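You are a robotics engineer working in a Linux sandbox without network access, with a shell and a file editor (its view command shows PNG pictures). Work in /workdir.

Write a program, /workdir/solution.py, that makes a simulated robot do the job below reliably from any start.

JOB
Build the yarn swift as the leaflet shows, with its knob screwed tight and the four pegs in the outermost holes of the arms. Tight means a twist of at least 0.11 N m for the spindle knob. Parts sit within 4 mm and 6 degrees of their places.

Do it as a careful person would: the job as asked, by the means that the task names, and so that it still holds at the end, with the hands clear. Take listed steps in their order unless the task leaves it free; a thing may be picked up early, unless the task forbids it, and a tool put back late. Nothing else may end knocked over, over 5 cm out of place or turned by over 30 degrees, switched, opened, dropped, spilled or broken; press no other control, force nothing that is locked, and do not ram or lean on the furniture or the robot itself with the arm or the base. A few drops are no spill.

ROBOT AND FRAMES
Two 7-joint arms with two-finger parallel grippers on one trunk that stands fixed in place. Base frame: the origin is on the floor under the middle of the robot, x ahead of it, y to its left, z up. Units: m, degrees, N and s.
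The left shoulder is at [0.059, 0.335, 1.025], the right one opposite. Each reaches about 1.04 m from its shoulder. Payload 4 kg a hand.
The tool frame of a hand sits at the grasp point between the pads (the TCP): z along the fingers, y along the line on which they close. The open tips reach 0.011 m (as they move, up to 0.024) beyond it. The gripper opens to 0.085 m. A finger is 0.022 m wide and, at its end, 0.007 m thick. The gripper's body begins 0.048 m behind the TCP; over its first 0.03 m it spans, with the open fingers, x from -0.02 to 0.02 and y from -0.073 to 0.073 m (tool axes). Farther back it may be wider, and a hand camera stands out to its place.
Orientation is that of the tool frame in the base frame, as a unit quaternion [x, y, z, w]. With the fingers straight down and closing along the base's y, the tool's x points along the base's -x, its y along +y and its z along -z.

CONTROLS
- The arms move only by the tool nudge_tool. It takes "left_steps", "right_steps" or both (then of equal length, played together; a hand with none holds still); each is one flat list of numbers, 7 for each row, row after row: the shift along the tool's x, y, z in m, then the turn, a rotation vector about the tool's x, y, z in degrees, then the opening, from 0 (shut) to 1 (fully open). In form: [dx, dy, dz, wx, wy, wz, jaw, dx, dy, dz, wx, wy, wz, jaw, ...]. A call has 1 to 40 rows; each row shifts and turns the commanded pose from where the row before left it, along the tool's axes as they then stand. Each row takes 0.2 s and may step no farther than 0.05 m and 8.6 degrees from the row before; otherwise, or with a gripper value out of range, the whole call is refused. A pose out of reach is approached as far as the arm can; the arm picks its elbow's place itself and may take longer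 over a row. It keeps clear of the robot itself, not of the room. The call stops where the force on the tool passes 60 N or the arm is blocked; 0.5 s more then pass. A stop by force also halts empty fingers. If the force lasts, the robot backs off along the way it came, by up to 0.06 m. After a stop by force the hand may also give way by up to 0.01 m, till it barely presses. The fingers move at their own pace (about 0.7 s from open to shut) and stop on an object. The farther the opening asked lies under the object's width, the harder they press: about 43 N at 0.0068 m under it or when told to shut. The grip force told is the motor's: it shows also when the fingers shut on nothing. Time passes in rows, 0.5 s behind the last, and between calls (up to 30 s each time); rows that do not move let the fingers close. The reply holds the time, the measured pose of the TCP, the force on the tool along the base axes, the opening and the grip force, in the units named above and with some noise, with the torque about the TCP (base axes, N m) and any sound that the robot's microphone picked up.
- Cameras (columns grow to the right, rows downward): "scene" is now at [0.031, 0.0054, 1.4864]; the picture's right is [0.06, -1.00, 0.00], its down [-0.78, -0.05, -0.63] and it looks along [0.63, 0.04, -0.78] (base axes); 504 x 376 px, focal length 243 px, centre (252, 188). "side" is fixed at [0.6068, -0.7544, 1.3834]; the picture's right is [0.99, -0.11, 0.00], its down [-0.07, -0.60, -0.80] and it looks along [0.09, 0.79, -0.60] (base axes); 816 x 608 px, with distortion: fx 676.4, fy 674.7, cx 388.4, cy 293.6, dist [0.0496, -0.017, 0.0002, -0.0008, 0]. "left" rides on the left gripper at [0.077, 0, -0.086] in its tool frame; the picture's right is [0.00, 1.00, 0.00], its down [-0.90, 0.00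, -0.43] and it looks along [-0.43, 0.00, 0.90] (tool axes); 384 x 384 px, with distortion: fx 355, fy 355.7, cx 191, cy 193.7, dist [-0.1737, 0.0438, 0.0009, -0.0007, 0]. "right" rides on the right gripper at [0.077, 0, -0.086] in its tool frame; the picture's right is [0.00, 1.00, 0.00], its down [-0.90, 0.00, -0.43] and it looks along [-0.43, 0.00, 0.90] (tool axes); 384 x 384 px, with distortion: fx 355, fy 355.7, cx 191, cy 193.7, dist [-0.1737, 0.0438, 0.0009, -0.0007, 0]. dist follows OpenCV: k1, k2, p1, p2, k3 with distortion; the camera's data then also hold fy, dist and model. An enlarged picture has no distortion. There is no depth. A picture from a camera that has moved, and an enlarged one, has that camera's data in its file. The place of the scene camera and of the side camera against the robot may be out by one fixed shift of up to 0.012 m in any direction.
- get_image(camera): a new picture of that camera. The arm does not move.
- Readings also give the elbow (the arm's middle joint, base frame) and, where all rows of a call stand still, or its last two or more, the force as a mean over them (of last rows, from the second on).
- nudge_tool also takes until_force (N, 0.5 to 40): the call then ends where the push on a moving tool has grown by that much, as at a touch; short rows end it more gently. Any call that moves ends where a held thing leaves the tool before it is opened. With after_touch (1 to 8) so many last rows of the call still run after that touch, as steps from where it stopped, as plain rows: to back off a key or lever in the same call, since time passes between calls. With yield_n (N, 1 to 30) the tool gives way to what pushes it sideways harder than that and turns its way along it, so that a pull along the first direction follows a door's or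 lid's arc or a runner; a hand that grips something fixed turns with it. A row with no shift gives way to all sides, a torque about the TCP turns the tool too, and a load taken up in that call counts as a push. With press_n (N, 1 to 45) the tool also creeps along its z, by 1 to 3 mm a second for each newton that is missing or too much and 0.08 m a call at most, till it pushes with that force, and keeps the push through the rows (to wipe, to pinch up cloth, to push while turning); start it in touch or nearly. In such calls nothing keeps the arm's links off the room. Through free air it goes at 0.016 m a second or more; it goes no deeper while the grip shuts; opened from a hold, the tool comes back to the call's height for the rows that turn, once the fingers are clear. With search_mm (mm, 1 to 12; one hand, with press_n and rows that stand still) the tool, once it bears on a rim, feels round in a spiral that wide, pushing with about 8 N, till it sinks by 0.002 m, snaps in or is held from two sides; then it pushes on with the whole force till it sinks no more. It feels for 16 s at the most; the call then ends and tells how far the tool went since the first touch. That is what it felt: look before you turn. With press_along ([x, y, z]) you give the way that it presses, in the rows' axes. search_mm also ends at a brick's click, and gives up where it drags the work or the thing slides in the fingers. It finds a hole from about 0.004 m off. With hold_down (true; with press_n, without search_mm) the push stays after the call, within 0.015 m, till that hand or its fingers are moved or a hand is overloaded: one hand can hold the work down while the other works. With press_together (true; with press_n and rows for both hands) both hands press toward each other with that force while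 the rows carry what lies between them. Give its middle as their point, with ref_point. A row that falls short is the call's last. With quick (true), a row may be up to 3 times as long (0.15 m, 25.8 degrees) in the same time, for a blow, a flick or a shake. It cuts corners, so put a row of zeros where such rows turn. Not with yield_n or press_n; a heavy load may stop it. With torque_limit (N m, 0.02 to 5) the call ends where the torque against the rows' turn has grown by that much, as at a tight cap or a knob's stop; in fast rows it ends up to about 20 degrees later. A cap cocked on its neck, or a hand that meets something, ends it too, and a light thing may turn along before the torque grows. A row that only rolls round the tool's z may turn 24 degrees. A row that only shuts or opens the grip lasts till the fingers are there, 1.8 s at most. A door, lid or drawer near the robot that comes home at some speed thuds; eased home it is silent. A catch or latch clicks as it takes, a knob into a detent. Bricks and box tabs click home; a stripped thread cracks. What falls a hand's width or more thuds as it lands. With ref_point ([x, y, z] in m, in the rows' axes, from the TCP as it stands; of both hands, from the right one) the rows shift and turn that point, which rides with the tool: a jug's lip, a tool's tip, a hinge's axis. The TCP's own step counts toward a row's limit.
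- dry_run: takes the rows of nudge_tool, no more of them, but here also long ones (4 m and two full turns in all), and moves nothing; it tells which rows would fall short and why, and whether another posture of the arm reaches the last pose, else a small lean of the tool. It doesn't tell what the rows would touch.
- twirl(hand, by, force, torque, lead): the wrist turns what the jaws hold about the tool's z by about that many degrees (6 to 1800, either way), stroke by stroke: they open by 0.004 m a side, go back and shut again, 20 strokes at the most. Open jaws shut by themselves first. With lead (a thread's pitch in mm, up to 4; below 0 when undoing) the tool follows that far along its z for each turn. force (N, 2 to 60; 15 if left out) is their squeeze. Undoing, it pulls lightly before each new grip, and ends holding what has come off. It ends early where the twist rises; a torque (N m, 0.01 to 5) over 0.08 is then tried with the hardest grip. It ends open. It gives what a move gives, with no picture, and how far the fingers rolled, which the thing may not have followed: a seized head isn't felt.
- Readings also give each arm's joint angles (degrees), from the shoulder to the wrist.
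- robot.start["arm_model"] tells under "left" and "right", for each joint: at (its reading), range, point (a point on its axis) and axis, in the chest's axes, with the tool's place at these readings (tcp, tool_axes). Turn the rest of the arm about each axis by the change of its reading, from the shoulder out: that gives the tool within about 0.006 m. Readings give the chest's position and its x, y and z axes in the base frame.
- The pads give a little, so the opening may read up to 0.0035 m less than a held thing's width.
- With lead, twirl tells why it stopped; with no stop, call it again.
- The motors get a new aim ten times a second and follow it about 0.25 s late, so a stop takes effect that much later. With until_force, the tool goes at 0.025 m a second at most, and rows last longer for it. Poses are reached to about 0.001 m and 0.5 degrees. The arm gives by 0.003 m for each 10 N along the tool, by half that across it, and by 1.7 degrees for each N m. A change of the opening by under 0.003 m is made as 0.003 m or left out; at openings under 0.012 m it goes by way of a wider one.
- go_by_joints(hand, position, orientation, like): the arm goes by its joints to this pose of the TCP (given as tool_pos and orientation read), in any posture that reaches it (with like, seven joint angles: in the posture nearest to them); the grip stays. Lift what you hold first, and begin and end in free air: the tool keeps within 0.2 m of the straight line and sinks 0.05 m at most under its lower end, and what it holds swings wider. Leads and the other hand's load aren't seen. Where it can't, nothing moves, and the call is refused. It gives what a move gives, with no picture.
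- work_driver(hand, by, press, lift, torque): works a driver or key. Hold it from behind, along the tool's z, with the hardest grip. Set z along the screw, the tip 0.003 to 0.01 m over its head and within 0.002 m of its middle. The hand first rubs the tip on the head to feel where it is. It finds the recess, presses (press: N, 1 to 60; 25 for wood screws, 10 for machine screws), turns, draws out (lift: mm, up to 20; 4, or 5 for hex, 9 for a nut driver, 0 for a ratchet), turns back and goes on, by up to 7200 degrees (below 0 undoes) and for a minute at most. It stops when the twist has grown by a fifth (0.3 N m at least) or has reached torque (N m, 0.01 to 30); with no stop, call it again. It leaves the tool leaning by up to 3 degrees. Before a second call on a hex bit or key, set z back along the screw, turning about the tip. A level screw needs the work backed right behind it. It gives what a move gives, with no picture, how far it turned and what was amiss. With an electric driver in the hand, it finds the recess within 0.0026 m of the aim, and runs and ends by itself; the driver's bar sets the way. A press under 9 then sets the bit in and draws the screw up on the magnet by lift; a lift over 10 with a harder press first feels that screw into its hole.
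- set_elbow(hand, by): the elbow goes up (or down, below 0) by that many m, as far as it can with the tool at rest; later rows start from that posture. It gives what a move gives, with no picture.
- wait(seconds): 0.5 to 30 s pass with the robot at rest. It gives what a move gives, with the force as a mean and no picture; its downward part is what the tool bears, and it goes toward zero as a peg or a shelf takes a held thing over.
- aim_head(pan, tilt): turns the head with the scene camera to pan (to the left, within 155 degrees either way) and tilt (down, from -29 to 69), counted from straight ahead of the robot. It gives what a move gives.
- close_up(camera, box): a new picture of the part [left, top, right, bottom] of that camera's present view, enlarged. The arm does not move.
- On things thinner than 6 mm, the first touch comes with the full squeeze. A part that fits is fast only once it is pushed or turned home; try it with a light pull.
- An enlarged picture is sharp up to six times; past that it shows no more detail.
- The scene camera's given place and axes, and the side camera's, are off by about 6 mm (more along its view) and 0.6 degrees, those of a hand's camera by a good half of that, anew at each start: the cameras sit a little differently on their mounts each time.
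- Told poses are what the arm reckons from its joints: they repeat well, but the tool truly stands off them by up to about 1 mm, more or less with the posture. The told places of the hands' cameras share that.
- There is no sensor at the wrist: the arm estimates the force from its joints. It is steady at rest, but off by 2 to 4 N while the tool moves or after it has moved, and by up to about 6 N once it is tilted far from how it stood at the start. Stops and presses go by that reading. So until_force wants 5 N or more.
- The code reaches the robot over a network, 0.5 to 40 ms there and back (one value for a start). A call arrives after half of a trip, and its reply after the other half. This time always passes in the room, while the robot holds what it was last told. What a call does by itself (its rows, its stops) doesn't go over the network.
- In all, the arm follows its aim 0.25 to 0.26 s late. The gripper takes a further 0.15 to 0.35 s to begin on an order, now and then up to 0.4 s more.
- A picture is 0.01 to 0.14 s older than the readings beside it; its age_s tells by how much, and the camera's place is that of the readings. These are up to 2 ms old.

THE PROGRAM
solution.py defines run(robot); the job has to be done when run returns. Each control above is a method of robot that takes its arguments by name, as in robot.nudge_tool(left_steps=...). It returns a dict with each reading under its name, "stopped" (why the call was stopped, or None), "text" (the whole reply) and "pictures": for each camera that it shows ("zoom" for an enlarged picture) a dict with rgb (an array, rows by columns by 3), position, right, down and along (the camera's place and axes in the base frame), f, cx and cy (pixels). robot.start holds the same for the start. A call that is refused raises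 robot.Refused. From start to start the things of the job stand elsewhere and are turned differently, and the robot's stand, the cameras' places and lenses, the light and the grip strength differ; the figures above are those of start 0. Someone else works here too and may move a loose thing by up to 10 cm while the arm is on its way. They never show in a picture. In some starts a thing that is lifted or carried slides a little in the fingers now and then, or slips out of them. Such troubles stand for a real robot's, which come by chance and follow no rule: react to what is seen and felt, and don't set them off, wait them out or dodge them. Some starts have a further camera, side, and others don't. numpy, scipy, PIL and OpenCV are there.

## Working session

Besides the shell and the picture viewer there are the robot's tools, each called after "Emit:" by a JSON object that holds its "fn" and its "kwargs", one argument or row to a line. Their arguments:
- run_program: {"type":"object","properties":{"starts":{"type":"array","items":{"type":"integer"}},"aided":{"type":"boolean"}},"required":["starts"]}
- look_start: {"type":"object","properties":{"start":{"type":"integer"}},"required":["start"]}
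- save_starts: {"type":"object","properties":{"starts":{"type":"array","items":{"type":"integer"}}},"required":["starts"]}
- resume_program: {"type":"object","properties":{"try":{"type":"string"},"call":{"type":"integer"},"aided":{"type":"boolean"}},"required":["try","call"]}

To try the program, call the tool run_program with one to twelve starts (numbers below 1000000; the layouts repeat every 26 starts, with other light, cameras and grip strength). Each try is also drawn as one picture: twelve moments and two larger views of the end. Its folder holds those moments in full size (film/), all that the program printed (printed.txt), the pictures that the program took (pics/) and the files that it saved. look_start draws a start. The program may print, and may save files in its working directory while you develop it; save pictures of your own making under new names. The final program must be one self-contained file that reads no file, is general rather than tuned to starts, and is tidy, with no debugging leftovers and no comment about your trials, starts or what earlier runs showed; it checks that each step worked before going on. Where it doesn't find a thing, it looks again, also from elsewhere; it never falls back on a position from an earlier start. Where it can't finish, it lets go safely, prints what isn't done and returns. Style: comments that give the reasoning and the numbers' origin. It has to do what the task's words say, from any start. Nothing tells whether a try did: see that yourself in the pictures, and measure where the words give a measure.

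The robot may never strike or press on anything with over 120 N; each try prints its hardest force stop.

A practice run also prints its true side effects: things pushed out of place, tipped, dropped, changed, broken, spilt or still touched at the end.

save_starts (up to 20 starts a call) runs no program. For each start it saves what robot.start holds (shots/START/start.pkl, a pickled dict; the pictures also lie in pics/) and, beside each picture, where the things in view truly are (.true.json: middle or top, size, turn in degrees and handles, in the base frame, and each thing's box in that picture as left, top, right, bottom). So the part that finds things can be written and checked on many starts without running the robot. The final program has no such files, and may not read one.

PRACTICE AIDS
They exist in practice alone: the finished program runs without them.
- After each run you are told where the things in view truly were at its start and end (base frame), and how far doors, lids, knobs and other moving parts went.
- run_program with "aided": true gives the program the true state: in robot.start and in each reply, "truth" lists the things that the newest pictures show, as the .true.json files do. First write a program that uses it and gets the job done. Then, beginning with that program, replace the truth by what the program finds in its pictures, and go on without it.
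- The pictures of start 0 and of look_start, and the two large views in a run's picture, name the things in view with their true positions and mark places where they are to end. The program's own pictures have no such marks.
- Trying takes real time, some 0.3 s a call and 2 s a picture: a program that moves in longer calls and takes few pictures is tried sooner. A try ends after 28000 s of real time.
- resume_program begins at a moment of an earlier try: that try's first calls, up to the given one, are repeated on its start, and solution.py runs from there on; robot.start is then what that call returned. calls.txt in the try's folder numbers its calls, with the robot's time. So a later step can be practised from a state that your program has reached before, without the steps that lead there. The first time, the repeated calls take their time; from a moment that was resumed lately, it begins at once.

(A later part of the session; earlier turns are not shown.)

```bash
cd /workdir && cat src/b_vision.py
```

```text
# ----------------------------------------------------------------------------------- vision

# Colours as (log G, log R/G, log B/G) less those of the table top in the same picture, which
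# takes out exposure and colour cast. They are medians over many pictures; second entries are the
# same surface in shade. Brightness scatters four to five times as much as hue.
COLOURS = [('table', (0, 0, 0)), ('table', (-0.45, 0, 0)),
           ('floor', (-0.45, 0.11, 0.03)),
           ('light wood', (-0.25, 0.17, -0.23)), ('light wood', (-0.55, 0.2, -0.28)),
           ('dark wood', (-1.0, 0.27, -0.14)), ('dark wood', (-1.45, 0.22, -0.08)),
           ('white', (0.15, -0.07, 0.13)), ('white', (-0.15, -0.07, 0.13)),
           ('purple', (-0.85, 0.39, 0.7)), ('purple', (-1.4, 0.33, 0.6)),
           ('board', (-0.85, -0.13, 0.21)),
           ('black', (-1.4, -0.07, 0.19))]
COLOUR_SCATTER = np.array([0.22, 0.045, 0.06])
# Nearer than this is the robot's own base; farther, out of reach, the leaflet with its pictures.
NEAREST, FARTHEST = 0.49, 0.88


class View:
    """An undistorted picture from a hand's camera, with that camera's place."""

    def __init__(self, picture, tool, mount, opening, held=None):
        self.rgb = picture['rgb'].astype(np.float32)
        self.focal = picture['f']
        self.centre = np.array([picture['cx'], picture['cy']]) - 0.5
        self.size = np.array(self.rgb.shape[1::-1])
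        self.tool, self.camera, self.opening, self.held = tool, tool * mount, opening, held
        self.labels = self.white = None

    def project(self, points):
        q = self.camera.inner(points)
        return self.focal * q[..., :2] / np.maximum(q[..., 2:], 1e-3) + self.centre

    def framed(self, points, margin=3):
        pixels = self.project(points)
        return ((pixels > margin) & (pixels < self.size - 1 - margin)).all(-1)

    def shows(self, part):
        return np.mean(self.framed(part.points) & ~self.hidden(part.points)) > 0.9

    def overlaps(self, part, other):
        """Whether the middle of part lies on other in this picture."""
        return norm(self.project(other.points) - self.project(part.pose.p)).min() < 6

    def hidden(self, points, by_held=True):
        """Which points lie behind the fingers, or behind what they hold."""
        blocks = [(self.tool, low - 0.0005, high + 0.0005)
                  for low, high in finger_boxes(self.opening)]
        if self.held and by_held:
            half = self.held.kind.half + 0.001
            blocks.append((self.tool * self.held.pose, -half, half))
        result = np.zeros(len(points), bool)
        for frame, low, high in blocks:
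            eye = frame.inner(self.camera.p)
            sight = frame.inner(points) - eye + 1e-9
            a, b = (low - eye) / sight, (high - eye) / sight
            enters, leaves = np.minimum(a, b).max(1), np.maximum(a, b).min(1)
            result |= (enters < np.minimum(leaves, 1)) & (leaves > 0)
        return result

    def mask(self, colour):
        """The pixels that show the given colour; for None, those not covered by the fingers."""
        if self.labels is None:
            grid = np.indices(self.rgb.shape[:2]).reshape(2, -1).T[:, ::-1]
            rays = np.column_stack([(grid - self.centre) / self.focal, np.ones(len(grid))])
            free = ~self.hidden(self.camera.outer(rays)).reshape(self.rgb.shape[:2])
            self.free = cv2.erode(free.astype(np.uint8), np.ones((5, 5))) > 0
            red, green, blue = np.log(cv2.GaussianBlur(self.rgb, (0, 0), 0.7) + 4).transpose(2, 0, 1)
            tone = np.dstack([green, red - green, blue - green])
            if self.white is None:    # from high above, the table makes up most of the brighter half
                self.white = np.median(tone[self.free & (green > np.median(green[self.free]))], 0)
            self.labels = np.argmin([norm((tone - self.white - c) / COLOUR_SCATTER) for _, c in COLOURS], 0)
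        wanted = np.array([colour in (name, None) for name, _ in COLOURS])
        return (wanted[self.labels] & self.free).astype(np.float32)

    def coloured(self, part):
        """The share of a part's place in this picture that has the part's colour."""
        points = part.points[self.framed(part.points) & ~self.hidden(part.points)]
        column, row = np.rint(self.project(points)).astype(int).T
        return self.mask(part.kind.colour)[row, column].sum() / max(len(points), 1)

    def from_above(self, image, plane, pitch, shape):
        """Resamples an image of this view onto a grid that starts at the origin of plane."""
        local = self.camera.inverse() * plane
        lens = np.array([[self.focal, 0, self.centre[0]], [0, self.focal, self.centre[1]], Z])
        warp = lens @ np.column_stack([local.R[:, :2] * pitch, local.p])
        return cv2.warpPerspective(image, warp, shape, flags=cv2.INTER_LINEAR | cv2.WARP_INVERSE_MAP)

    def across(self, edges, span):
        """Edge strength along each sample's normal, in half pixels from -span to span."""
        pixels = self.project(edges[:, :3])
        along = unit(self.project(edges[:, :3] + 1e-4 * edges[:, 3:6]) - pixels)
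        normal = along[:, ::-1] * [1, -1]
        steps = np.arange(-span - 1, span + 1.1, 0.5)
        profile = 0
        for aside in (-1.5, 0, 1.5):
            q = np.float32((pixels + aside * along)[:, None] + steps[:, None] * normal[:, None])
            profile += cv2.remap(self.rgb, q[..., 0], q[..., 1], cv2.INTER_CUBIC,
                                 borderMode=cv2.BORDER_REPLICATE) / 3
        change = profile[:, 4:] - profile[:, :-4]
        level = (profile[:, 4:] + profile[:, :-4]).mean(2) / 2
        side = edges[:, 7:]
        strength = np.where(side == 0, norm(change) / np.sqrt(3), change.mean(2) * side).clip(0)
        return pixels, normal, strength, strength / (level + 20)


def fit(views, model, scatter, usable):
    """Fits a model's edges to pictures.

    model(x, view) gives the edge samples for the parameters x, which are expected within about
    scatter of zero; usable(points, view) tells which samples are in sight. Returns x and the
    support: the share of samples that end on a clear edge.
    """
    scatter = np.array(scatter, float)
    random = np.random.default_rng(0)
    u = np.zeros(len(scatter))    # x in units of scatter
    for search in (1.0, 0.25, 0, 0):
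        samples, slopes, slack = [], [], []
        for view in views:
            edges = model(u * scatter, view)
            keep = (edges[:, 6] > 0) & view.framed(edges[:, :3]) & usable(edges[:, :3], view)
            if keep.any():
                pixels, normal, *_ = view.across(edges[keep], 0)
                moved = [view.project(model(u * scatter + step, view)[keep, :3]) - pixels
                         for step in 0.01 * np.diag(scatter)]
                slopes.append(100 * (np.array(moved) * normal).sum(2).T)
                samples.append((view, edges[keep]))
                # Rims are polygons and corners a little rounded: 0.25 mm of slack, or a pixel.
                slack.append(np.maximum(1, 0.00025 * view.focal / norm(edges[keep, :3] - view.camera.p)))
        if sum(map(len, slack)) < 16:
            return u * scatter, 0.0
        slopes, slack = np.vstack(slopes), np.concatenate(slack)
        sway = np.percentile(norm(slopes), 80)
        span = int(np.clip(3 * search * sway, 3 * slack.max() + 1, 80))
        strength, contrast = map(np.vstack, zip(*[v.across(e, span)[2:] for v, e in samples]))
        step = best_step(contrast, slopes, u, search, sway, random) if search else 0 * u
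        offsets, clear = nearest_edges(strength, contrast, slopes @ step, slack)
        for _ in range(6):    # least squares in which stray edges lose their weight
            weight = clear * (2 / slack / (1 + (1.5 * (offsets - slopes @ step) / slack) ** 2)) ** 2
            step = np.linalg.solve(slopes.T * weight @ slopes + np.eye(len(u)),
                                   slopes.T @ (weight * offsets) - u)
        u = u + step
    return u * scatter, np.mean((abs(offsets - slopes @ step) < slack) & (clear > 0.25))


def best_step(contrast, slopes, u, search, sway, random):
    """A random search, from coarse to fine, for the step that puts most samples on edges."""
    count, width = contrast.shape
    best = np.zeros((1, len(u)))
    for spread in search * 1.3 * 0.45 ** np.arange(5):
        score = cv2.GaussianBlur(np.float32(contrast.clip(0, 0.25)), (0, 1),
                                 max(1.5, 0.3 * spread * sway))
        score = np.pad(score / (score.max() + 1e-6), ((0, 0), (1, 1)))
        tries = best[random.integers(len(best), size=1200)]
        tries = np.vstack([best, tries + spread * random.standard_normal(tries.shape)])
        columns = np.rint(2 * tries @ slopes.T + (width + 1) / 2).astype(int).clip(0, width + 1)
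        merit = score[np.arange(count), columns].mean(1) - 0.004 * ((u + tries) ** 2).sum(1)
        best = tries[np.argsort(-merit)[:20]]
    return best[0]


def nearest_edges(strength, contrast, expected, slack):
    """For each sample, where the strong edge next to its expected offset lies, and how clear."""
    rows, last = np.arange(len(strength)), strength.shape[1] - 1
    offsets = (np.arange(last + 1) - last / 2) / 2
    peaks = np.zeros_like(strength)
    peaks[:, 1:-1] = strength[:, 1:-1] * (strength[:, 1:-1] >= np.maximum(strength[:, :-2], strength[:, 2:]))
    near = np.exp(-0.5 * ((offsets - expected[:, None]) / (1.5 * slack[:, None])) ** 2)
    at = (peaks * near).argmax(1).clip(1, last - 1)
    a, b, c = (strength[rows, at + i] for i in (-1, 0, 1))
    fraction = ((c - a) / np.maximum(2 * b - a - c, 1e-6)).clip(-1, 1) / 4
    return offsets[at] + fraction, (contrast[rows, at] / 0.15).clip(0, 1) ** 2


def fit_part(views, part, shift, tilt, frame=np.eye(3), pivot=None, held=False):
    """A part's pose made exact. It may have been out by shift along the axes of frame, and by tilt
    round them at the pivot. A held part's pose is in the tool frame."""
    def pose(x):
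        about = part.pose.p if pivot is None else pivot
        return part.pose.turned(turn(frame @ x[3:]), about).shifted(frame @ x[:3])

    def model(x, view):
        place = view.tool * pose(x) if held else pose(x)
        return placed(part.kind.edges(place.inner(view.camera.p)), place)

    scatter = np.concatenate([np.ones(3) * shift, np.ones(3) * tilt])
    x, support = fit(views, model, scatter, lambda points, view: ~view.hidden(points, not held))
    return Part(part.kind, pose(x), support)


def refit(views, part, shift=0.003):
    """Fits a part that is at rest, and keeps a bar that lies flat so."""
    tilt = 0.01 if isinstance(part.kind, Bar) and part.tilt < 0.1 else 2
    return fit_part(views, part, shift, [tilt, tilt, 1.5])


def settle(views, part):
    """Fits a part that may have been dropped or pushed about: it may lean on something, lie on its
    side, or lie higher than the table, which is nearer along the line of sight."""
    best = refit(views, part, 0.004)
    if best.trust > 0.75 and part.tilt < 45:
        return best
    postures = [part.pose.R]
    if part.kind is PEG and part.tilt > 45:
        postures.append(part.pose.R @ turn(180 * X))
    elif part.kind in (SPACER, WASHER, KNOB):
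        postures += [turn(tilt * way) for tilt, count in ((20, 6), (50, 12), (90, 12)) for way in spokes(count)]
    sight = between(Z, unit(views[0].camera.p - part.pose.p))
    for axes in postures:
        rough = fit_part(views, Part(part.kind, Pose(part.pose.p, axes)), [0.004, 0.004, 0.015], 6, sight)
        best = max(best, rough, key=lambda found: found.trust + 0.05 * (found.tilt < 6))
    return best


def fit_mount(views):
    """Where the camera truly sits on the hand, from how the finger pads look to it.

    It may be some 3 mm and 0.3 degrees off its stated place, and each opening 0.2 mm off its reading.
    """
    def mount(x):
        return Pose(CAMERA.p + x[:3], turn(x[3:6]) @ CAMERA.R)

    def model(x, view):
        pads = pad_edges(view.opening + x[6 + views.index(view)])
        return placed(pads, view.camera * mount(x).inverse())

    x, support = fit(views, model, [0.003] * 3 + [0.3] * 3 + [0.0002] * len(views),
                     lambda points, view: True)
    return mount(x), support


def patches(view, colour, heights, length, width, yaws):
    """Centres and yaws of footprints of one size that have this colour at all the heights."""
    pitch = min(0.003, width / 8)
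    count = int(0.66 / pitch)
    inner = (round(length / pitch) | 1, round(width / pitch) | 1)
    outer = (inner[0] + 6, inner[1] + 6)
    share = np.prod(inner) / np.prod(outer)
    image = np.dstack([view.mask(colour), view.mask(None)])
    found = []
    for yaw in yaws:
        plane = Pose(view.camera.p * (X + Y), turn(yaw * Z)) * Pose(-pitch * count / 2 * (X + Y))
        plan = np.min([view.from_above(image, plane.shifted(h * Z), pitch, (count, count))
                       for h in heights], 0)
        inside, whole = cv2.blur(plan, inner), cv2.blur(plan, outer)
        around = (whole[..., 0] - share * inside[..., 0]) / (1 - share)
        # Filled with the colour and with little of it around; what is out of sight counts half.
        score = (inside[..., 0] + (1 - inside[..., 1]) / 2 - around) * (inside[..., 1] > 0.6)
        rows, columns = np.nonzero((score > 0.5) & (score >= cv2.dilate(score, np.ones((7, 7)))))
        found += [(score[r, c], plane.outer([c * pitch, r * pitch, 0]), yaw)
                  for r, c in zip(rows, columns)]
    kept = []
    for _, centre, yaw in sorted(found, key=lambda f: -f[0]):
        room = np.array([length, width]) * 0.75
        if not any((abs(Pose(c, turn(y * Z)).inner(centre)[:2]) < room).all() for c, y in kept):
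            kept.append((centre, yaw))
    return kept


def find_bars(view, choices, enlarge):
    """The bars that a view from high above shows. Which of the choices (kind, roll) each one is
    shows only in an enlarged picture of its lap."""
    model = choices[0][0]
    found = []
    for centre, yaw in patches(view, model.colour, (TABLE + 0.008, TABLE + model.height),
                               model.length, model.width, range(0, 180, 3)):
        guess = Pose(centre + (TABLE + 0.004 + model.height / 2) * Z, turn(yaw * Z))
        lap = enlarge(guess.outer([[-0.04, 0, 0], [0.04, 0, 0]]))
        fits = [refit([view, lap], Part(kind, guess * Pose(0 * Z, turn(roll * X))), 0.004)
                for kind, roll in choices]
        bar = max(fits, key=lambda bar: refit([lap], bar, 0.001).trust)
        found.append(bar if bar.trust > 0.6 else settle([view, lap], bar))
    return found


def spot_rounds(view, kind):
    """Rough guesses at the turned parts of one kind that a view from high above shows."""
    # Pegs stand in their rack, washers lie on posts, the others on a board or on the table.
    bottom = TABLE + (0.022 if kind is PEG else 0.014 if kind is WASHER else 0.003)
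    side = 0.85 * kind.width    # a square of about the circle's area
    spots = patches(view, kind.colour, (bottom + 0.003, bottom + kind.height - 0.003), side, side, [0])
    poses = [Pose(centre + (bottom + kind.height / 2) * Z) for centre, _ in spots]
    if kind is PEG:    # only a peg looks quite different when it has fallen over
        lying = patches(view, kind.colour, [TABLE + 0.011], kind.height, kind.width, range(0, 180, 6))
        poses += [Pose(centre + (TABLE + 0.011) * Z, turn(yaw * Z) @ turn(90 * Y)) for centre, yaw in lying]
    return [Part(kind, pose) for pose in poses if NEAREST < pose.p[0] < FARTHEST]
```

```bash
cd /workdir && cat src/c_hand.py src/d_table.py
```

```text
# ------------------------------------------------------------------------------------ hands

class Hand:
    """One arm: its readings, its aim, its camera and what it holds.

    The arm rounds its aim to whole millimetres and half degrees, and rows to 0.1 mm and 0.1
    degrees. So the aim is kept track of here, row by row, and moves end on the millimetre grid.
    """

    def __init__(self, robot, name):
        self.robot, self.name = robot, name
        self.side = 1 if name == 'left' else -1
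        chest = Pose(robot.start['chest position'], np.transpose(robot.start['chest axes']))
        model = robot.start['arm_model'][name]
        shoulder, elbow, wrist = np.array(model['point'])[[1, 3, 5]]
        self.shoulder = chest.outer(shoulder)
        self.upper, self.lower = norm(elbow - shoulder), norm(wrist - elbow)
        self.wrist = -norm(model['tcp'] - wrist) * Z
        self.home = Pose([0.58, self.side * 0.4, TABLE + 0.29], tool_axes(0, 25))
        self.lens = robot.start['pictures'][name]
        self.mount, self.white, self.held, self.jaw = CAMERA, None, None, 1.0
        self.exact = False    # whether the aim is known exactly; a stop blurs it by about 0.1 degrees
        self.read(robot.start)

    def read(self, reply):
        """Takes in a reply. After a stop the arm's aim is the pose that it has reached."""
        def reading(key):
            return np.array(reply[f'{self.name}_{key}'])

        self.pose = Pose(reading('tool_pos'), Rotation.from_quat(reading('orientation')).as_matrix())
        self.opening, self.joints = float(reading('opening')), reading('joint angles')
        self.stopped = reply.get('stopped')
        self.aim = self.pose
        if self.held and self.opening < self.held.kind.width - 0.004:
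            self.held = None
            raise Trouble('it slipped out of the fingers')

    def call(self, control, **arguments):
        try:
            return getattr(self.robot, control)(**arguments)
        except self.robot.Refused as refusal:
            raise Trouble(f'{control} was refused: {refusal}') from None

    def swing(self, goal, like):
        """Goes to a pose by the joints, which also sets the aim exactly. If the arm won't, rows still do."""
        goal = Pose(goal.p.round(3), goal.R)
        try:
            reply = self.call('go_by_joints', hand=self.name, position=goal.p.tolist(), like=list(map(float, like)),
                              orientation=Rotation.from_matrix(goal.R).as_quat().tolist())
        except Trouble:
            return
        self.read(reply)
        if self.stopped:
            raise Trouble(self.stopped)
        self.aim, self.exact = goal, True

    def rows(self, way, step, most_turn):
        """The rows that lead through some poses, each with the aim after it."""
        rows, aim = [], self.aim
        for goal in way:
            begin, goal = aim, Pose(goal.p.round(3), goal.R)
            angle = norm(turn_vector(begin.R.T @ goal.R))
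            count = int(max(norm(goal.p - begin.p) / step, angle / most_turn)) + 1
            for i in range(count):
                change = aim.inverse() * blend(begin, goal, (i + 1) / count)
                shift, roll = change.p.round(4), turn_vector(change.R).round(1)
                aim = aim * Pose(shift, turn(roll))
                rows.append(([*shift, *roll, self.jaw], aim))
        return rows

    def steps(self, rows):
        return {f'{self.name}_steps': [float(value) for row, _ in rows for value in row]}

    def move(self, *way, step=0.035, **options):
        """Goes through some poses and comes to rest. With options, tells whether nothing stopped it."""
        rows = self.rows([*way, way[-1], way[-1]], step, 7)
        for first in range(0, len(rows), 40):
            batch = rows[first:first + 40]
            self.exact, exact = False, self.exact
            self.read(self.call('nudge_tool', **self.steps(batch), **options))
            if self.stopped and options:
                return False
            if self.stopped or norm(self.pose.p - batch[-1][1].p) > 0.008:
                raise Trouble(self.stopped or f'the {self.name} hand fell short of its aim')
            self.aim, self.exact = batch[-1][1], exact
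        return True

    def feel(self, goal, step=0.004):
        """Moves till it is there or touches something. The force reading is out by up to 4 N."""
        return self.move(goal, step=step, until_force=6)

    def search(self):
        """Feels round under a light push till what is held sinks, and follows it till it bears again."""
        self.exact = False
        self.read(self.call('nudge_tool', **self.steps([([0] * 7, self.aim)] * 2), press_n=4, search_mm=2,
                            press_along=(-Z @ self.pose.R).tolist()))

    def rise(self, by):
        self.move(self.aim.shifted(by * Z), step=0.02)

    def grip(self, opening):
        self.jaw = min(opening / WIDEST, 1.0)
        aim = self.aim
        self.read(self.call('nudge_tool', **self.steps([([0] * 6 + [self.jaw], aim)])))
        if self.stopped:
            self.exact = False
        else:
            self.aim = aim

    def release(self):
        width, self.held = self.held.kind.width, None
        self.grip(width + LET_GO)

    def twirl(self, **options):
        self.held, self.exact = None, False
        self.read(self.call('twirl', hand=self.name, **options))
        self.jaw = min(self.opening / WIDEST, 1.0)

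    def strain(self, tool):
        """How awkward a pose is: 0 when easy, infinite when it or the air just over it is out of reach.
        The wrist bends by 117 degrees at most, and rolls by 175, part of which the arm's own turn uses up."""
        span = tool.outer(self.wrist) + 0.04 * Z - self.shoulder
        stretch = norm(span) / (self.upper + self.lower)
        azimuth = abs(bearing(np.cross(Z, tool.R[:, 1])))
        if not 0.3 < stretch < 0.98 or azimuth > 100:
            return np.inf
        sag = np.arccos((span @ span + self.lower ** 2 - self.upper ** 2) / (2 * norm(span) * self.lower))
        forearm = np.cos(sag) * unit(span) + np.sin(sag) * unit(np.cross(span, np.cross(span, Z)))
        if forearm @ tool.R[:, 2] < np.cos(np.radians(112)):
            return np.inf
        return 30 * max(stretch - 0.9, 0) + azimuth / 90

    def can_reach(self, *way):
        reply = self.call('dry_run', **self.steps(self.rows(way, 1.0, 120)))
        return 'every row is in reach' in reply['text']

    def picture(self, box):
        picture = self.call('close_up', camera=self.name, box=[int(v) for v in box])['pictures']['zoom']
        return View(picture, self.pose, self.mount, self.opening, self.held)

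    def look(self, points=None, margin=0.012):
        """A view of everything, or enlarged round some points. Past six times it gains nothing."""
        full = len(self.lens['rgb'])
        if points is None:
            return self.picture([0, 0, full, full])
        q = (self.pose * self.mount).inner(points).reshape(-1, 3)
        flat = (q[:, :2] / q[:, 2:].clip(0.01)).clip(-0.7, 0.7)
        pixels = self.lens['f'] * flat * (1 + self.lens['dist'][0] * norm(flat)[:, None] ** 2)
        pixels = (pixels + [self.lens['cx'], self.lens['cy']]).clip(0, full)
        size = np.ptp(pixels, axis=0).max() + 2 * margin * self.lens['f'] / q[:, 2].mean()
        size = int(np.clip(size, full / 6, full))
        left, top = ((pixels.min(0) + pixels.max(0) - size) / 2).clip(0, full - size).astype(int)
        return self.picture([left, top, left + size, top + size])

    def calibrate(self):
        """Finds the camera's true place on the hand from the pads at two openings."""
        self.mount, views = CAMERA, []
        for opening in (0.05, 0.02):
            self.grip(opening)
            views.append(self.picture(np.array([1, 2, 5, 6]) * len(self.lens['rgb']) / 6))
        self.grip(WIDEST)
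        self.mount, support = fit_mount(views)
        return support > 0.7

    def check_hold(self, *earlier, insist=True):
        """Measures how the held part lies in the fingers. The pads leave it free only to slide
        between them and to turn about the line on which they close. Returns the view."""
        view = self.look(self.pose.outer(self.held.points), 0.008)
        pitch = 1.5 if self.held.kind is WASHER else 4    # a washer's pitch hardly shows from above
        for views, slack in (([view, *earlier], 1), ([view], 1), ([view], 3)):
            held = fit_part(views, self.held, np.array([2, 0.3, 2]) * slack / 1000,
                            [0.3, pitch * slack, 0.3], pivot=0 * Z, held=True)
            if held.trust > 0.6:
                self.held = held
                return view
        if insist:
            raise Trouble('it does not lie in the fingers as it should')
        return view


# ------------------------------------------------------------------------------------ table

MIDDLE = np.array([0.635, -0.03, TABLE])    # both hands reach this, the right one with upright fingers
MAP, MAP_PITCH, MAP_SHAPE = Pose([0.4, -0.7, TABLE]), 0.005, (120, 280)


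class Table:
    """What is known of the table: loose parts, built ones, other things in the way, and where it is bare."""

    def __init__(self):
        self.loose, self.built, self.fixtures = [], [], []
        self.bare = np.zeros(MAP_SHAPE[::-1], np.float32)

    def obstacles(self, but=None):
        """Points on all that is known. The hands come from above, so the air under a thing counts too."""
        parts = self.loose + self.built + self.fixtures
        points = np.vstack([np.empty((0, 3))] + [part.points for part in parts if part is not but])
        points = np.vstack([points - drop * Z for drop in (0, 0.025, 0.05, 0.075)])
        return points[points[:, 2] > TABLE]

    def wanted(self, kind):
        return KIT[kind] - sum(part.kind is kind for part in self.built)

    def take_stock(self, view, enlarge, sought):
        """Brings the list of loose parts up to date, with a closer look at the kind that is sought.

        Of each kind it keeps as many as are still to be built in, the most trusted ones; a part that is
        no longer where it was loses trust.
        """
        def piece_of(part, others):
            return any(view.overlaps(part, other) for other in others
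                       if other.kind.colour == part.kind.colour)

        def note(part):
            if part.trust > 0.55 and view.coloured(part) > 0.4 and not piece_of(part, self.built + fresh):
                fresh.append(part.levelled())

        # The table's grain passes for light wood in places; parts of that colour are known anyway.
        wood = view.mask('table') + view.mask('light wood')
        self.bare = np.maximum(self.bare, view.from_above(wood, MAP, MAP_PITCH, MAP_SHAPE))
        fresh = []
        for choices in (((FOOT, 0), (CROSS, 180)), ((ARM, 0), (ARM, 180))):
            if any(self.wanted(kind) for kind, _ in choices):
                for bar in find_bars(view, choices, enlarge):
                    note(bar)
        for kind in filter(self.wanted, (SPACER, WASHER, KNOB, PEG)):
            for guess in spot_rounds(view, kind):
                if not piece_of(guess, self.built + fresh):
                    note(settle([enlarge(guess.points)], guess) if kind is sought else refit([view], guess))
        old = [Part(part.kind, part.pose, part.trust * (0.4 if view.shows(part) else 1))
               for part in self.loose if not piece_of(part, fresh)]
        ranked = sorted(fresh + old, key=lambda part: -part.trust)
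        self.loose = [part for kind in KIT
                      for part in [p for p in ranked if p.kind is kind][:self.wanted(kind)]]

    def note_rack(self):
        """The rack is known by the row of pegs that stands in it."""
        pegs = np.array(sorted(part.pose.p.tolist() for part in self.loose if part.kind is PEG))
        if len(pegs) > 1:
            middle = [*pegs.mean(0)[:2], TABLE + BOARD + RACK.half[2]]
            self.fixtures.append(Part(RACK, Pose(middle, turn(bearing(pegs[-1] - pegs[0]) * Z))))

    def free_spots(self, footprint, radius, but=None):
        """The spots, from the middle outward, where a footprint lies on bare table with nothing within
        25 mm of it, and nothing tall within the radius. The part but is about to make room."""
        bare = cv2.medianBlur(np.uint8(self.bare > 0.5), 5)
        for column, row, _ in MAP.inner(but.points) / MAP_PITCH if but else ():
            cv2.circle(bare, (int(column), int(row)), 4, 1, -1)
        things = self.obstacles(but)
        nearest = cKDTree(things[:, :2])
        tall = things[things[:, 2] > TABLE + 0.05, :2]
        spots = MIDDLE + lattice([-0.09, -0.46, 0], [0.12, 0.52, 0], MAP_PITCH)
        for spot in spots[np.argsort(norm(spots - MIDDLE))]:
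            column, row, _ = np.rint(MAP.inner(spot + footprint) / MAP_PITCH).astype(int).T
            if (bare[row.clip(0, MAP_SHAPE[1] - 1), column.clip(0, MAP_SHAPE[0] - 1)].all()
                    and nearest.query((spot + footprint)[:, :2])[0].min() > 0.025
                    and norm(tall - spot[:2]).min(initial=1) > radius):
                yield spot

    def move_swift(self, shift, angle=0.0, first=0):
        """Shifts the built parts, and turns them about the spindle from the given one upward."""
        for part in self.built:
            part.pose = part.pose.shifted(shift)
        for part in self.built[first:]:
            part.pose = part.pose.turned(turn(angle * Z), self.built[0].pose.p)
```

```bash
cd /workdir && cat src/e_handler.py
```

```text
# --------------------------------------------------------------------------------- handling

# How each kind may be gripped, earlier entries preferred: the lean of the fingers against the part's
# axis, how far its middle is ahead of the TCP, and how far the fingertips stay over its underside.
# With a lean near 25 the camera looks straight down on the part's hole, and the spindle can rise
# in front of the gripper's body. Bars are held as near to their lap as the crossing bar allows,
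# since 0.5 N m turns them between the pads. The lean of -40 takes a part that has fallen over:
# the hand then leans by 50 degrees, which just keeps the wrist off the table.
GRIPS = {FOOT: [((25, 15, 33), (0.055,), (0.008,))],
         CROSS: [((22, 14), (0.043, 0.06), (0.004, 0.012))],
         ARM: [((22, 14), (0.04, 0.055), (0.003, 0.008))],
         SPACER: [((30, 22, 38), (0.006,), (0.012,)), ((-40,), (-0.012,), (0.004,))],
         WASHER: [((30, 20, 12), (0.005,), (-0.003, 0.001)), ((-25,), (-0.005,), (-0.003,))],
         KNOB: [((22, 30, 10, 40), (0.006,), (0.008,)), ((-40,), (-0.012,), (0.003,))],
         PEG: [((22, 28, 34), (0.006,), (0.043,)), ((-40,), (-0.0175,), (0.035, 0.02))]}
# Grips that only serve to bring a part out into the open, or to lay it another way.
MOVING_GRIPS = {FOOT: [((20, 5), (0.09, -0.06), (0.008,))],
                CROSS: [((20, 5), (0.0, -0.05, 0.1, -0.1), (0.004, 0.012))],
                ARM: [((20, 5), (0.0, -0.05, 0.11, -0.11, 0.145), (0.003, 0.008))],
                SPACER: [((10, 45, -10), (0.003,), (0.012, 0.018)), ((80,), (0.012,), (0.004,))],
                WASHER: [((0, 40), (0.0,), (0.001,))],
                KNOB: [((80, 130), (0.014,), (0.0,)), ((-80, -130), (-0.014,), (0.0,))],
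                PEG: [((90, 70), (0.02,), (0.02, 0.045)), ((-90, -70), (-0.02,), (0.02, 0.045))]}
ELBOW_UP = (0, 20, 0, 100, 0, 35, 0)    # joint angles that leave room to both sides of the working pose


def symmetries(part):
    """A part's pose with its y axis level, in all turns about its own axis that the fingers can use."""
    axis, pose = part.pose.R[:, 2], part.pose
    if isinstance(part.kind, Round):
        pose = Pose(pose.p, turn(bearing(axis + 1e-6 * X) * Z) @ turn(np.degrees(np.arccos(axis[2].clip(-1, 1))) * Y))
    step = 15 if isinstance(part.kind, Round) and part.tilt < 45 else 180
    return [pose * Pose(0 * Z, turn(angle * Z)) for angle in range(0, 360, step)]


def grips(part, choices):
    """The tool poses at which a part may be gripped, each with its cost."""
    kind = part.kind
    for rank, choice in enumerate(choices):
        for (i, lean), (j, ahead), (k, toe) in itertools.product(*map(enumerate, choice)):
            axes = tool_axes(0, lean)
            height = toe - kind.half[2] - lowest(Pose(0 * Z, axes), finger_boxes(kind.width)[::3])
            grip = Pose(0 * Z, turn(180 * part.flipped * X)) * Pose([-ahead, 0, height], axes)
            for pose in symmetries(part):
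                yield 3 * rank + 0.5 * i + 0.5 * j + 1.5 * k, pose * grip


def placings(held, seat):
    """The tool poses that put a held part on its seat."""
    pose = held.pose
    if isinstance(held.kind, Round):    # its y axis is taken to be the line on which the fingers close
        axis = pose.R[:, 2]
        ahead = unit(np.cross(Y, axis))
        pose = Pose(pose.p, np.column_stack([ahead, np.cross(axis, ahead), axis]))
    return [turned * pose.inverse() for turned in symmetries(Part(held.kind, seat))]


def best_placing(hand, held, seat, things):
    """The easiest of them that leaves the hand room to let go, if any. The last 4 mm a part may drop."""
    gripper = gripper_boxes(held.kind.width, held.kind.width + LET_GO)
    for strain, tool in sorted(((hand.strain(tool), tool) for tool in placings(held, seat)), key=lambda o: o[0]):
        over = tool.shifted(0.004 * Z)
        if strain < np.inf and lowest(over, gripper) > TABLE and clearance(over, gripper, things) > 0.0005:
            return tool
    return None


def approach(hand, seat):
    """The one of them that the hand is turned to."""
    return max(placings(hand.held, seat), key=lambda tool: np.trace(tool.R.T @ hand.aim.R))


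class Handler:
    """Finds loose parts, picks them up and puts them down."""

    def __init__(self, robot):
        self.hands = [Hand(robot, 'left'), Hand(robot, 'right')]
        self.table = Table()

    def get_ready(self):
        for hand in self.hands:
            hand.swing(Pose([0.62, hand.side * 0.3, TABLE + 0.26], tool_axes(0, 25)), ELBOW_UP)
        for hand in self.hands:
            for aside in (0, -0.15, 0.1):    # another background helps where the pads don't stand out
                hand.move(hand.home.shifted(aside * hand.side * Y))
                if hand.calibrate():
                    break
        self.survey([(0.64, y) for y in (0.38, 0.12, -0.1, -0.36)])
        self.table.note_rack()

    def travel(self, hand, goal):
        """Up, across and down again, 15 mm clear of everything but no higher: a part that slips out
        should not fall far. Where something is in the way down, the hand stays over it."""
        def clear(tool, margin):
            return (clearance(tool, gripper, things) > margin and lowest(tool, gripper) > TABLE + margin
                    and (not hand.held or clearance(tool * hand.held.pose, load, things) > margin))

        things = self.table.obstacles()
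        gripper = gripper_boxes(hand.opening)
        if hand.held:
            kind = hand.held.kind
            load = np.array([[-kind.half - kind.tenon * Z, kind.half]])
        while not clear(goal, 0.008):
            goal = goal.shifted(0.005 * Z)
        for height in max(hand.aim.p[2], goal.p[2]) + np.arange(0, 0.2, 0.01):
            a, b = (Pose([*pose.p[:2], height], pose.R) for pose in (hand.aim, goal))
            count = int(norm(a.p - b.p) / 0.02 + norm(turn_vector(a.R.T @ b.R)) / 8) + 2
            if all(clear(blend(a, b, share), 0.015) for share in np.linspace(0, 1, count)):
                break
        if not hand.exact:
            hand.move(a)
            hand.swing(a, hand.joints)
        hand.move(a, a, b, b, goal)    # a pause at each corner, as the arm follows 0.25 s late

    def make_way(self, hand=None):
        """Gets the other hands out of this one's way."""
        for other in self.hands:
            if other is not hand and norm(other.aim.p - other.home.p) > 0.01:
                self.travel(other, other.home)

    def hand_for(self, spot):
        hand = self.hands[0] if spot[1] > MIDDLE[1] + 0.07 else self.hands[1]
        self.make_way(hand)
        return hand

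    def overlook(self, spot):
        """Looks straight down on a spot from 0.4 m, which takes in 0.24 m all round."""
        hand = self.hand_for(spot)
        self.travel(hand, Pose([np.clip(spot[0] - 0.034, 0.55, 0.68), spot[1], TABLE + 0.29], hand.home.R))
        hand.grip(WIDEST)
        return hand, hand.look()

    def survey(self, spots, sought=None):
        for spot in spots:
            hand, view = self.overlook(spot)
            self.table.take_stock(view, hand.look, sought)
            hand.white = view.white

    def locate(self, kind, flipped, choice):
        """A loose part of the given kind, freshly seen from above. Near ones come first, so that the
        hand, which leans back, has nothing behind it."""
        def known(trust):
            parts = sorted((part for part in self.table.loose if part.kind is kind and part.trust > trust
                            and part.flipped == flipped), key=lambda part: part.pose.p[0])
            return parts and parts[choice % len(parts)]

        for x, ys in ((0, ()), (0.66, (0.36, 0.12, -0.1, -0.33)), (0.58, (-0.5, -0.22, 0.02, 0.25, 0.52))):
            self.survey([(x, y) for y in ys], kind)
            if part := known(0.5) or known(0):
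                # A bar's notch shows best from a little to its side.
                side = part.pose.R[:, 1] * np.sign((MIDDLE - 0.1 * X - part.pose.p) @ part.pose.R[:, 1])
                self.survey([part.pose.p + 0.09 * side * isinstance(kind, Bar)], kind)
            if part := known(0.5):
                return part
        raise Trouble('it is nowhere to be seen')

    def plan(self, part, seat, choices, hands):
        """The best way to grip a part such that it can be put on its seat: the hand, its poses for
        taking and for placing the part, and its opening."""
        kind, things = part.kind, self.table.obstacles(but=part)
        here, there = (things[norm(things - pose.p) < 0.3] for pose in (part.pose, seat))
        floor = min(part.points[:, 2].min(), TABLE + BOARD)
        options = []
        for (cost, tool), hand in itertools.product(grips(part, choices), hands):
            if hand.strain(tool) == np.inf or lowest(tool, gripper_boxes(kind.width)) < floor + 0.0005:
                continue
            if not (place := best_placing(hand, Part(kind, tool.inverse() * part.pose), seat, there)):
                continue
            cost += hand.strain(tool) + hand.strain(place)
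            for narrow, spare in enumerate((0.02, 0.013, 0.007)):
                room = clearance(tool, gripper_boxes(kind.width, kind.width + spare), here)
                if room > 0.001:
                    crowding = 3 * max(1 - room / 0.008, 0)
                    options.append((cost + crowding + 0.6 * narrow, hand, tool, place, kind.width + spare))
        for _, hand, tool, place, opening in sorted(options, key=lambda option: option[0])[:30]:
            if hand.can_reach(tool.shifted(0.08 * Z), tool, tool.shifted(0.08 * Z),
                              place.shifted(0.04 * Z), place):
                return hand, tool, place, opening
        return None

    def grasp(self, part, seat, choices):
        """Closes a hand on a part. Returns the hand and its pose at the seat, or None if no grip fits.

        Someone may move the part while the hand is on its way. So it is looked at from the side, from
        just above, and once more between the open fingers, and has to be found in the same place.
        """
        def look_again(*earlier):
            view = hand.look(part.points)
            found = refit([view, *earlier], part, [0.003, 0.003, 0.005]) if earlier else part
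            again = fit_part([view], found, [0.002, 0.002, 0.0005], 0.5)
            if again.trust < 0.5 or norm(again.pose.p - found.pose.p) > 0.003:
                raise Trouble('it is no longer where it was')
            part.pose = found.levelled().pose

        def above(by):
            """Straight over the grip, with the fingertips that far over the part."""
            return tool.shifted((part.points[:, 2].max() + by - lowest(tool, finger_boxes(0.03))) * Z)

        if not (plan := self.plan(part, seat, choices, self.hands)):
            return None
        hand, tool, *_ = plan
        self.make_way(hand)
        side = unit(tool.R[:, 1] * (X + Y))
        self.travel(hand, above(0.04).shifted(0.04 * side * np.sign((hand.shoulder - tool.p) @ side)))
        first = hand.look(part.points)
        self.travel(hand, above(0.02))
        look_again(first)
        if not (plan := self.plan(part, seat, choices, [hand])):
            return None
        _, tool, place, opening = plan
        hand.grip(opening)
        self.travel(hand, above(0.02))
        if not hand.feel(tool):    # a touch at the very end is the table or the edge of a board
            if hand.pose.p[2] - tool.p[2] > 0.005:
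                raise Trouble('the fingers met something on their way down')
            hand.rise(0.003)
        look_again()
        hand.grip(0)
        if abs(hand.opening - part.kind.width) > 0.003:
            raise Trouble('the fingers did not close on it')
        return hand, place

    def pick(self, part, seat, choices):
        """Takes a loose part and carries it over its seat. Returns the hand, or None if no grip fits."""
        if not (grasp := self.grasp(part, seat, choices)):
            return None
        hand, place = grasp
        self.table.loose.remove(part)
        held = hand.pose.inverse() * part.pose
        hand.held = Part(part.kind, held.shifted(-held.p[1] * Y))    # the pads have centred it
        hand.rise(0.04)
        hand.check_hold()
        self.travel(hand, place.shifted(0.03 * Z))
        return hand

    def put_down(self, hand, seat):
        """Sets the part that a hand holds over its seat on the table, and lets go."""
        hand.check_hold(insist=False)
        tool = approach(hand, seat)
        hand.move(tool.shifted(0.015 * Z))
        hand.feel(tool.shifted(-0.001 * Z), step=0.003)
        part = Part(hand.held.kind, hand.pose * hand.held.pose).levelled()
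        hand.release()
        self.table.loose.append(part)
        hand.rise(0.05)
        return part

    def free_seats(self, part):
        """Poses in the open where a part can rest with room for the fingers, the handiest first."""
        kind, upright = part.kind, turn(180 * part.flipped * X)
        lying = [turn(yaw * Z) @ turn(-90 * Y) for yaw in (0, 45, -45, 90, -90)]    # the top toward the robot
        rests = {PEG: [*lying, upright], KNOB: [upright, *lying], SPACER: [upright, *lying],
                 WASHER: [upright]}.get(kind, [upright, turn(90 * Z) @ upright])
        for axes, hand in itertools.product(rests, self.hands):
            corner = abs(axes) @ kind.half * (X + Y) + [0.015, 0.015, 0]
            height = -(kind.body @ axes[2]).min() + kind.tenon * axes[2, 2]
            for spot in self.table.free_spots(lattice(-corner, corner, 0.01), 0.1, but=part):
                if hand.strain(Pose(spot + 0.03 * Z, tool_axes(0, 0))) < 1:
                    yield Pose(spot + height * Z, axes)
                    break

    def fetch(self, part, seat):
        """Brings a part over its seat, by way of free spots if no one grip will do."""
        kind = part.kind
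        for _ in range(3):
            if hand := self.pick(part, seat, GRIPS[kind]):
                return hand
            for aside in sorted(self.free_seats(part),
                                key=lambda aside: not self.plan(Part(kind, aside), seat, GRIPS[kind], self.hands)):
                if hand := self.pick(part, aside, GRIPS[kind] + MOVING_GRIPS[kind]):
                    part = self.put_down(hand, aside)
                    break
            else:
                raise Trouble('the fingers have no room to grip it')
        raise Trouble('it cannot be brought to its place')

    def free_hands(self):
        """After trouble: what a hand still holds goes to a free spot, and the hands go up."""
        for hand in self.hands:
            if hand.held:
                things = self.table.obstacles()
                for seat in self.free_seats(Part(hand.held.kind, hand.pose * hand.held.pose)):
                    place = best_placing(hand, hand.held, seat, things)
                    if place and hand.can_reach(hand.aim.shifted(0.08 * Z), place.shifted(0.08 * Z), place):
                        self.travel(hand, place.shifted(0.03 * Z))
                        self.put_down(hand, seat)
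                        break
                else:
                    raise Trouble('there is no room to put it down')
            elif hand.jaw == 0:
                hand.grip(hand.opening + LET_GO)
            if hand.aim.p[2] < TABLE + 0.2:
                hand.rise(TABLE + 0.2 - hand.aim.p[2])
```

```bash
cd /workdir && cat src/f_builder.py
```

```text
# --------------------------------------------------------------------------------- building

# What goes on the spindle, as the leaflet shows it: the kind, whether its notch looks down, its turn
# against the spindle foot, and the height of its middle over the foot's middle. The knob's is that
# at which its thread begins to take.
STACK = [(CROSS, True, 90, 0.0), (SPACER, False, 0, 0.027), (WASHER, False, 0, 0.045),
         (ARM, False, 45, 0.057), (ARM, True, 135, 0.057), (WASHER, False, 0, 0.069),
         (KNOB, False, 0, 0.092)]
LOWER_ARM, TOP = 4, 7    # where the lower arm and the knob come in the list of built parts
KNOB_HOME = 0.084    # the knob's height once it bears on the washer
TWIST = 0.16    # N m: well over the 0.11 asked for, and well under the 0.3 that turns the feet on the table
OUTERMOST = 0.155    # from an arm's middle to its last hole


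class Builder(Handler):
    """Puts the parts together."""

    def sight_target(self, hand, seat, target, point):
        """Holds the part level over its seat, and measures the target (the spindle's tip, or an arm by
        the hole at the given point) from two sides. Returns the target and the views of the hold."""
        kind = hand.held.kind
        tool = approach(hand, Pose([*seat.p[:2], point[2] + kind.half[2] + kind.tenon + 0.018], seat.R))
        side = unit(tool.R[:, 1] * (X + Y))
        # A bar hides the target unless it is held aside, a turned part unless it is drawn back.
        back, aside = (0, 0.036) if isinstance(kind, Bar) else (0.035, 0.022)
        views, holds = [], []
        for way in (1, -1):
            self.travel(hand, tool.shifted(way * aside * side - back * unit(tool.R[:, 2] * (X + Y))))
            views.append(hand.look(point, 0.012 if target.kind is Tip else 0.035))
            holds.append(hand.check_hold(*holds))
        found = fit_part(views, target, 0.003, [0.05, 0.5, 1], target.pose.R, point)
        if found.trust < 0.5:
            raise Trouble('the swift is no longer where it was')
        return found, holds

    def enter(self, hand, seat, mouth, arm=None):
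        """Lowers the held part onto the spindle's tip, or into an arm's hole, at the point mouth. The
        hand can only stand on the millimetre grid: where the part catches, it tries the next point."""
        kind = hand.held.kind
        under = kind.half[2] + kind.tenon
        nose = 0 * Z if seat.R[2, 2] < 0 else -under * Z    # under a notch, the hole starts halfway
        for attempt in range(6):
            over = Pose(mouth + (under + 0.005) * Z, seat.R)
            if isinstance(kind, Bar):
                axes = approach(hand, over).R
            else:
                axes = between((hand.pose * hand.held.pose).R[:, 2], Z) @ hand.pose.R
            hand.move(Pose(over.p - axes @ hand.held.pose.p, axes))
            ideal = mouth - hand.pose.R @ hand.held.pose.outer(nose)
            grid = ideal.round(3) + lattice([-0.001, -0.001, 0], [0.001, 0.001, 0], 0.001)
            aim = Pose(grid[np.argsort(norm(grid - ideal))[attempt]], hand.aim.R)
            hand.move(Pose([*aim.p[:2], hand.aim.p[2]], aim.R))
            hand.feel(aim.shifted(-0.007 * Z), step=0.002)
            hand.check_hold(insist=False)
            level = mouth[2]
            if arm:    # an arm gives way under a peg that misses, with no force to speak of
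                rocked = fit_part([hand.look(mouth, 0.035)], arm, 0.0005, [0.05, 2, 0.5], arm.pose.R)
                level = rocked.pose.outer(arm.pose.inner(mouth))[2]
            if (hand.pose * hand.held.pose).outer(nose)[2] < level - 0.003:
                return
            hand.move(aim.shifted((under + nose[2] + 0.005) * Z))
        raise Trouble('it does not go in')

    def sink(self, hand, height):
        """Lowers the held part till its middle is at the given height, and lets go. Half laps have only
        0.3 mm of play, less than the arm's steps: they catch at the corners and again halfway down."""
        def left():
            return (hand.pose * hand.held.pose).p[2] - height

        hand.feel(Pose([*hand.aim.p[:2], hand.pose.p[2] - left()], hand.aim.R), step=0.003)
        for _ in range(5):
            hand.check_hold(insist=False)    # on its seat, a part hardly stands out from its like
            if left() < 0.0025:
                hand.release()
                hand.rise(0.05)
                return
            if hand.held.kind is PEG:    # the search would push hard enough to tip the swift
                break
            hand.search()
        raise Trouble('it does not go down to its seat')

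    def inspect(self, part):
        """Measures a part of the swift from two sides, with the camera 0.19 m over the swift's top.
        It may have stuck further up. A fit where the part's colour is missing gets no trust."""
        hand = self.hand_for(part.pose.p)
        top = max(other.points[:, 2].max() for other in [part] + self.table.built[:1])
        place = [*part.pose.p[:2], top] - hand.home.R @ hand.mount.outer(0.19 * Z)
        views = []
        for way in (1, -1):
            self.travel(hand, Pose(place + way * 0.025 * Y, hand.home.R))
            views.append(hand.look(part.points))
        found = refit(views, part)
        if found.trust < 0.6:
            higher = refit(views, Part(part.kind, part.pose.shifted(0.012 * Z)), [0.003, 0.003, 0.01])
            found = higher if higher.trust > found.trust + 0.15 else found
        whole = hand.look()
        whole.white = hand.white
        found.trust *= whole.coloured(found) > 0.4
        return found

    def confirm(self, kind, seat):
        """Whether a part of this kind is on the seat, within the job's 4 mm and 6 degrees. If so it
        counts as built in; if it is there but not home, as loose."""
        table, expected = self.table, Part(kind, seat)
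        table.fixtures.append(expected)
        try:
            found = self.inspect(expected)
        finally:
            table.fixtures.remove(expected)
        if found.trust < 0.45:
            return False
        home = norm(found.pose.p - seat.p) < 0.004 and found.tilt < 6
        table.loose = [other for other in table.loose if norm(other.pose.p - found.pose.p) > 0.02]
        (table.built if home else table.loose).append(found.levelled())
        return home

    def install(self, kind, seat, put, attempt):
        """Fetches a part, has put(hand) take it to the pose that seat() gives, and checks it there."""
        if attempt and self.confirm(kind, seat()):    # even a part that slipped out may have found its place
            return
        stuck = [part for part in self.table.loose if part.kind is kind and norm(part.pose.p - seat().p) < 0.04]
        part = stuck[0] if stuck and attempt % 2 else self.locate(kind, seat().R[2, 2] < 0, attempt // 2)
        put(self.fetch(part, seat()))
        if not self.confirm(kind, seat()):
            raise Trouble('it is not on its seat')

    def follow_swift(self):
        """Finds the swift anew from above, in case it has been pushed or its arms have spun."""
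        built = self.table.built
        if not built:
            return
        _, view = self.overlook(built[0].pose.p)
        for index, bar in enumerate(built):
            if bar.kind in (FOOT, ARM) and not bar.flipped:
                heights = bar.pose.p[2] + np.array([-0.5, 1]) * bar.kind.half[2]
                for centre, yaw in patches(view, bar.kind.colour, heights, bar.kind.length,
                                           bar.kind.width, range(0, 180, 2)):
                    shift = (centre - bar.pose.p) * (X + Y)
                    if norm(shift) < (0.11 if bar.kind is FOOT else 0.015):
                        angle = wrap(yaw - bar.yaw, 90)
                        guess = bar.pose.turned(turn(angle * Z), bar.pose.p).shifted(shift)
                        found = refit([view], Part(bar.kind, guess))
                        self.table.move_swift((found.pose.p - bar.pose.p) * (X + Y) * (index == 0),
                                              wrap(found.yaw - bar.yaw, 90), index)
                        break

    def set_foot(self, attempt):
        """Moves the spindle foot to where the whole swift has room, lying across the robot's front."""
        foot = self.locate(FOOT, False, attempt)
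        bar = lattice([-0.135, -0.025, 0], [0.135, 0.025, 0], 0.01)
        spots = self.table.free_spots(np.vstack([bar, bar[:, [1, 0, 2]]]), ARM.half[0] + 0.02, but=foot)
        if (spot := next(spots, None)) is None:
            raise Trouble('there is no room on the table')
        seat = Pose(spot + FOOT.half[2] * Z, turn(90 * Z))
        self.put_down(self.fetch(foot, seat), seat)
        if not self.confirm(FOOT, seat):
            raise Trouble('it is not where it was put')

    def stack(self, kind, flipped, angle, height, attempt):
        """Puts one part on the spindle."""
        foot, last = self.table.built[0], self.table.built[-1]

        def seat():
            # A bar with its notch down has to lie square to the bar before it, however that one lies.
            yaw = last.yaw + 90 if flipped else foot.yaw + angle
            return Pose(foot.pose.p + height * Z, turn(yaw * Z) @ turn(180 * flipped * X))

        def put(hand):
            expected = foot.pose.p + SPINDLE * Z
            tip, views = self.sight_target(hand, seat(), Part(Tip, Pose(expected)), expected)
            self.table.move_swift(tip.pose.p - expected)
            if flipped:
                self.table.move_swift(0 * Z, wrap(refit(views, last, 0.001).yaw - last.yaw, 180), -1)
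            self.enter(hand, seat(), tip.pose.p)
            # The fingertips stand out 3 mm under a washer, so that slides the last of the way.
            self.sink(hand, seat().p[2] + (0.004 if kind is WASHER else 0.0005))

        self.install(kind, seat, put, attempt)

    def tighten(self, _):
        """Turns the knob down its 1.25 mm thread, a good six turns, until it is tight. The fingers stand
        upright for this, with their tips 8 mm over the knob's underside."""
        foot, knob = self.table.built[0], self.table.built[TOP]
        knob.pose = Pose(self.inspect(knob).pose.p)
        if not (grasp := self.grasp(knob, knob.pose, [((0,), (0.0,), (0.008,))])):
            raise Trouble('the fingers have no room to grip it')
        hand = grasp[0]
        for _ in range(5):
            hand.twirl(by=900, force=15, torque=TWIST, lead=1.25)
            if hand.stopped:
                break
        tight = 'torque asked for' in (hand.stopped or '')
        hand.grip(KNOB.width + LET_GO)
        hand.rise(0.05)
        knob.pose = Pose(foot.pose.p + KNOB_HOME * Z)
        found = self.inspect(knob)
        if not tight or found.trust < 0.45 or abs(found.pose.p[2] - knob.pose.p[2]) > 0.003:
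            raise Trouble('it is not yet tight')

    def square_arms(self):
        """The arms spin freely. Turns them back to where the leaflet shows them, halfway between the feet."""
        foot, *_, lower, upper = self.table.built[:LOWER_ARM + 2]
        for _ in range(3):
            self.follow_swift()
            off = wrap(foot.yaw + 45 - lower.yaw, 90)
            if abs(off) < 1.5:
                return
            for arm in (lower, upper):
                seat = arm.pose.turned(turn(off * Z), foot.pose.p)
                if grasp := self.grasp(arm, seat, [((22, 10), (0.09, 0.11), (0.003,))]):
                    hand, begin = grasp[0], grasp[0].aim
                    hand.move(*[begin.turned(turn(angle * Z), foot.pose.p)
                                for angle in np.linspace(0, off, int(abs(off) / 3) + 2)])
                    self.table.move_swift(0 * Z, off, LOWER_ARM)
                    hand.grip(ARM.width + LET_GO)
                    hand.rise(0.05)
                    break
        raise Trouble('the arms are not halfway between the feet')

    def holes(self):
        """The outermost holes as (arm, end). Those far from the loose pegs come first, so that no peg
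        stands in the way when the next is fetched."""
        rack = np.mean([part.pose.p for part in self.table.fixtures] or [MIDDLE], 0) + RACK.half[0] * X
        return sorted(itertools.product(self.table.built[LOWER_ARM:LOWER_ARM + 2], (1, -1)),
                      key=lambda hole: -norm(peg_seat(*hole).p - rack))

    def set_peg(self, arm, end, attempt):
        """Puts a peg into the outermost hole at one end of an arm."""
        def put(hand):
            mouth = peg_seat(arm, end).p - PEG.half[2] * Z
            found, _ = self.sight_target(hand, Pose(mouth), arm, mouth)
            hole = found.pose.outer(arm.pose.inner(mouth))
            spun = bearing(hole - arm.pose.p) - bearing(mouth - arm.pose.p)
            self.table.move_swift(0 * Z, wrap(spun, 360), LOWER_ARM)
            self.enter(hand, Pose(hole), hole, found)
            self.sink(hand, hole[2] + PEG.half[2] + 0.001)

        self.install(PEG, lambda: peg_seat(arm, end), put, attempt)

    def empty_holes(self, _):
        """Squares the arms and looks at every peg that has been put in. Returns the holes that lack one."""
        self.square_arms()
        empty = []
        for hole in self.holes():
            seat = peg_seat(*hole)
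            others = [part for part in self.table.built if norm(part.pose.p - seat.p) > 0.02]
            filled, self.table.built = len(others) < len(self.table.built), others
            if not (filled and self.confirm(PEG, seat)):
                empty.append(hole)
        return empty

    def persist(self, name, step):
        """Tries a step till it works. After trouble, it first looks where that happened, and at the swift."""
        for attempt in range(8):
            try:
                if attempt:
                    spots = [hand.pose.p for hand in self.hands if hand.pose.p[2] < TABLE + 0.25]
                    self.free_hands()
                    self.survey(spots)
                    self.follow_swift()
                return step(attempt)
            except Trouble as trouble:
                print(f'{name}: {trouble}')
        raise Trouble(name)

    def set_pegs(self):
        for _ in range(4):
            if not (empty := self.persist('last look', self.empty_holes)):
                return
            for hole in empty:
                self.persist('peg', functools.partial(self.set_peg, *hole))
        raise Trouble('pegs')

    def build(self):
        self.persist('first look', lambda _: self.get_ready())
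        self.persist(FOOT.name, self.set_foot)
        for layer in STACK:
            self.persist(layer[0].name, functools.partial(self.stack, *layer))
        self.persist('tightening', self.tighten)
        self.set_pegs()


def peg_seat(arm, end):
    return Pose(arm.pose.outer(end * OUTERMOST * X) + (ARM.half[2] + PEG.half[2]) * Z)


def run(robot):
    builder = Builder(robot)
    try:
        builder.build()
        print('The swift is built.')
    except Trouble as step:
        missing = [f'{count} x {kind.name}' for kind in KIT if (count := builder.table.wanted(kind))]
        print(f'Gave up at: {step}. Not built in: {", ".join(missing) or "nothing"}.')
    for _ in range(3):
        try:
            builder.free_hands()
            builder.make_way()
            return
        except Trouble as trouble:
            print(f'leaving: {trouble}')
```

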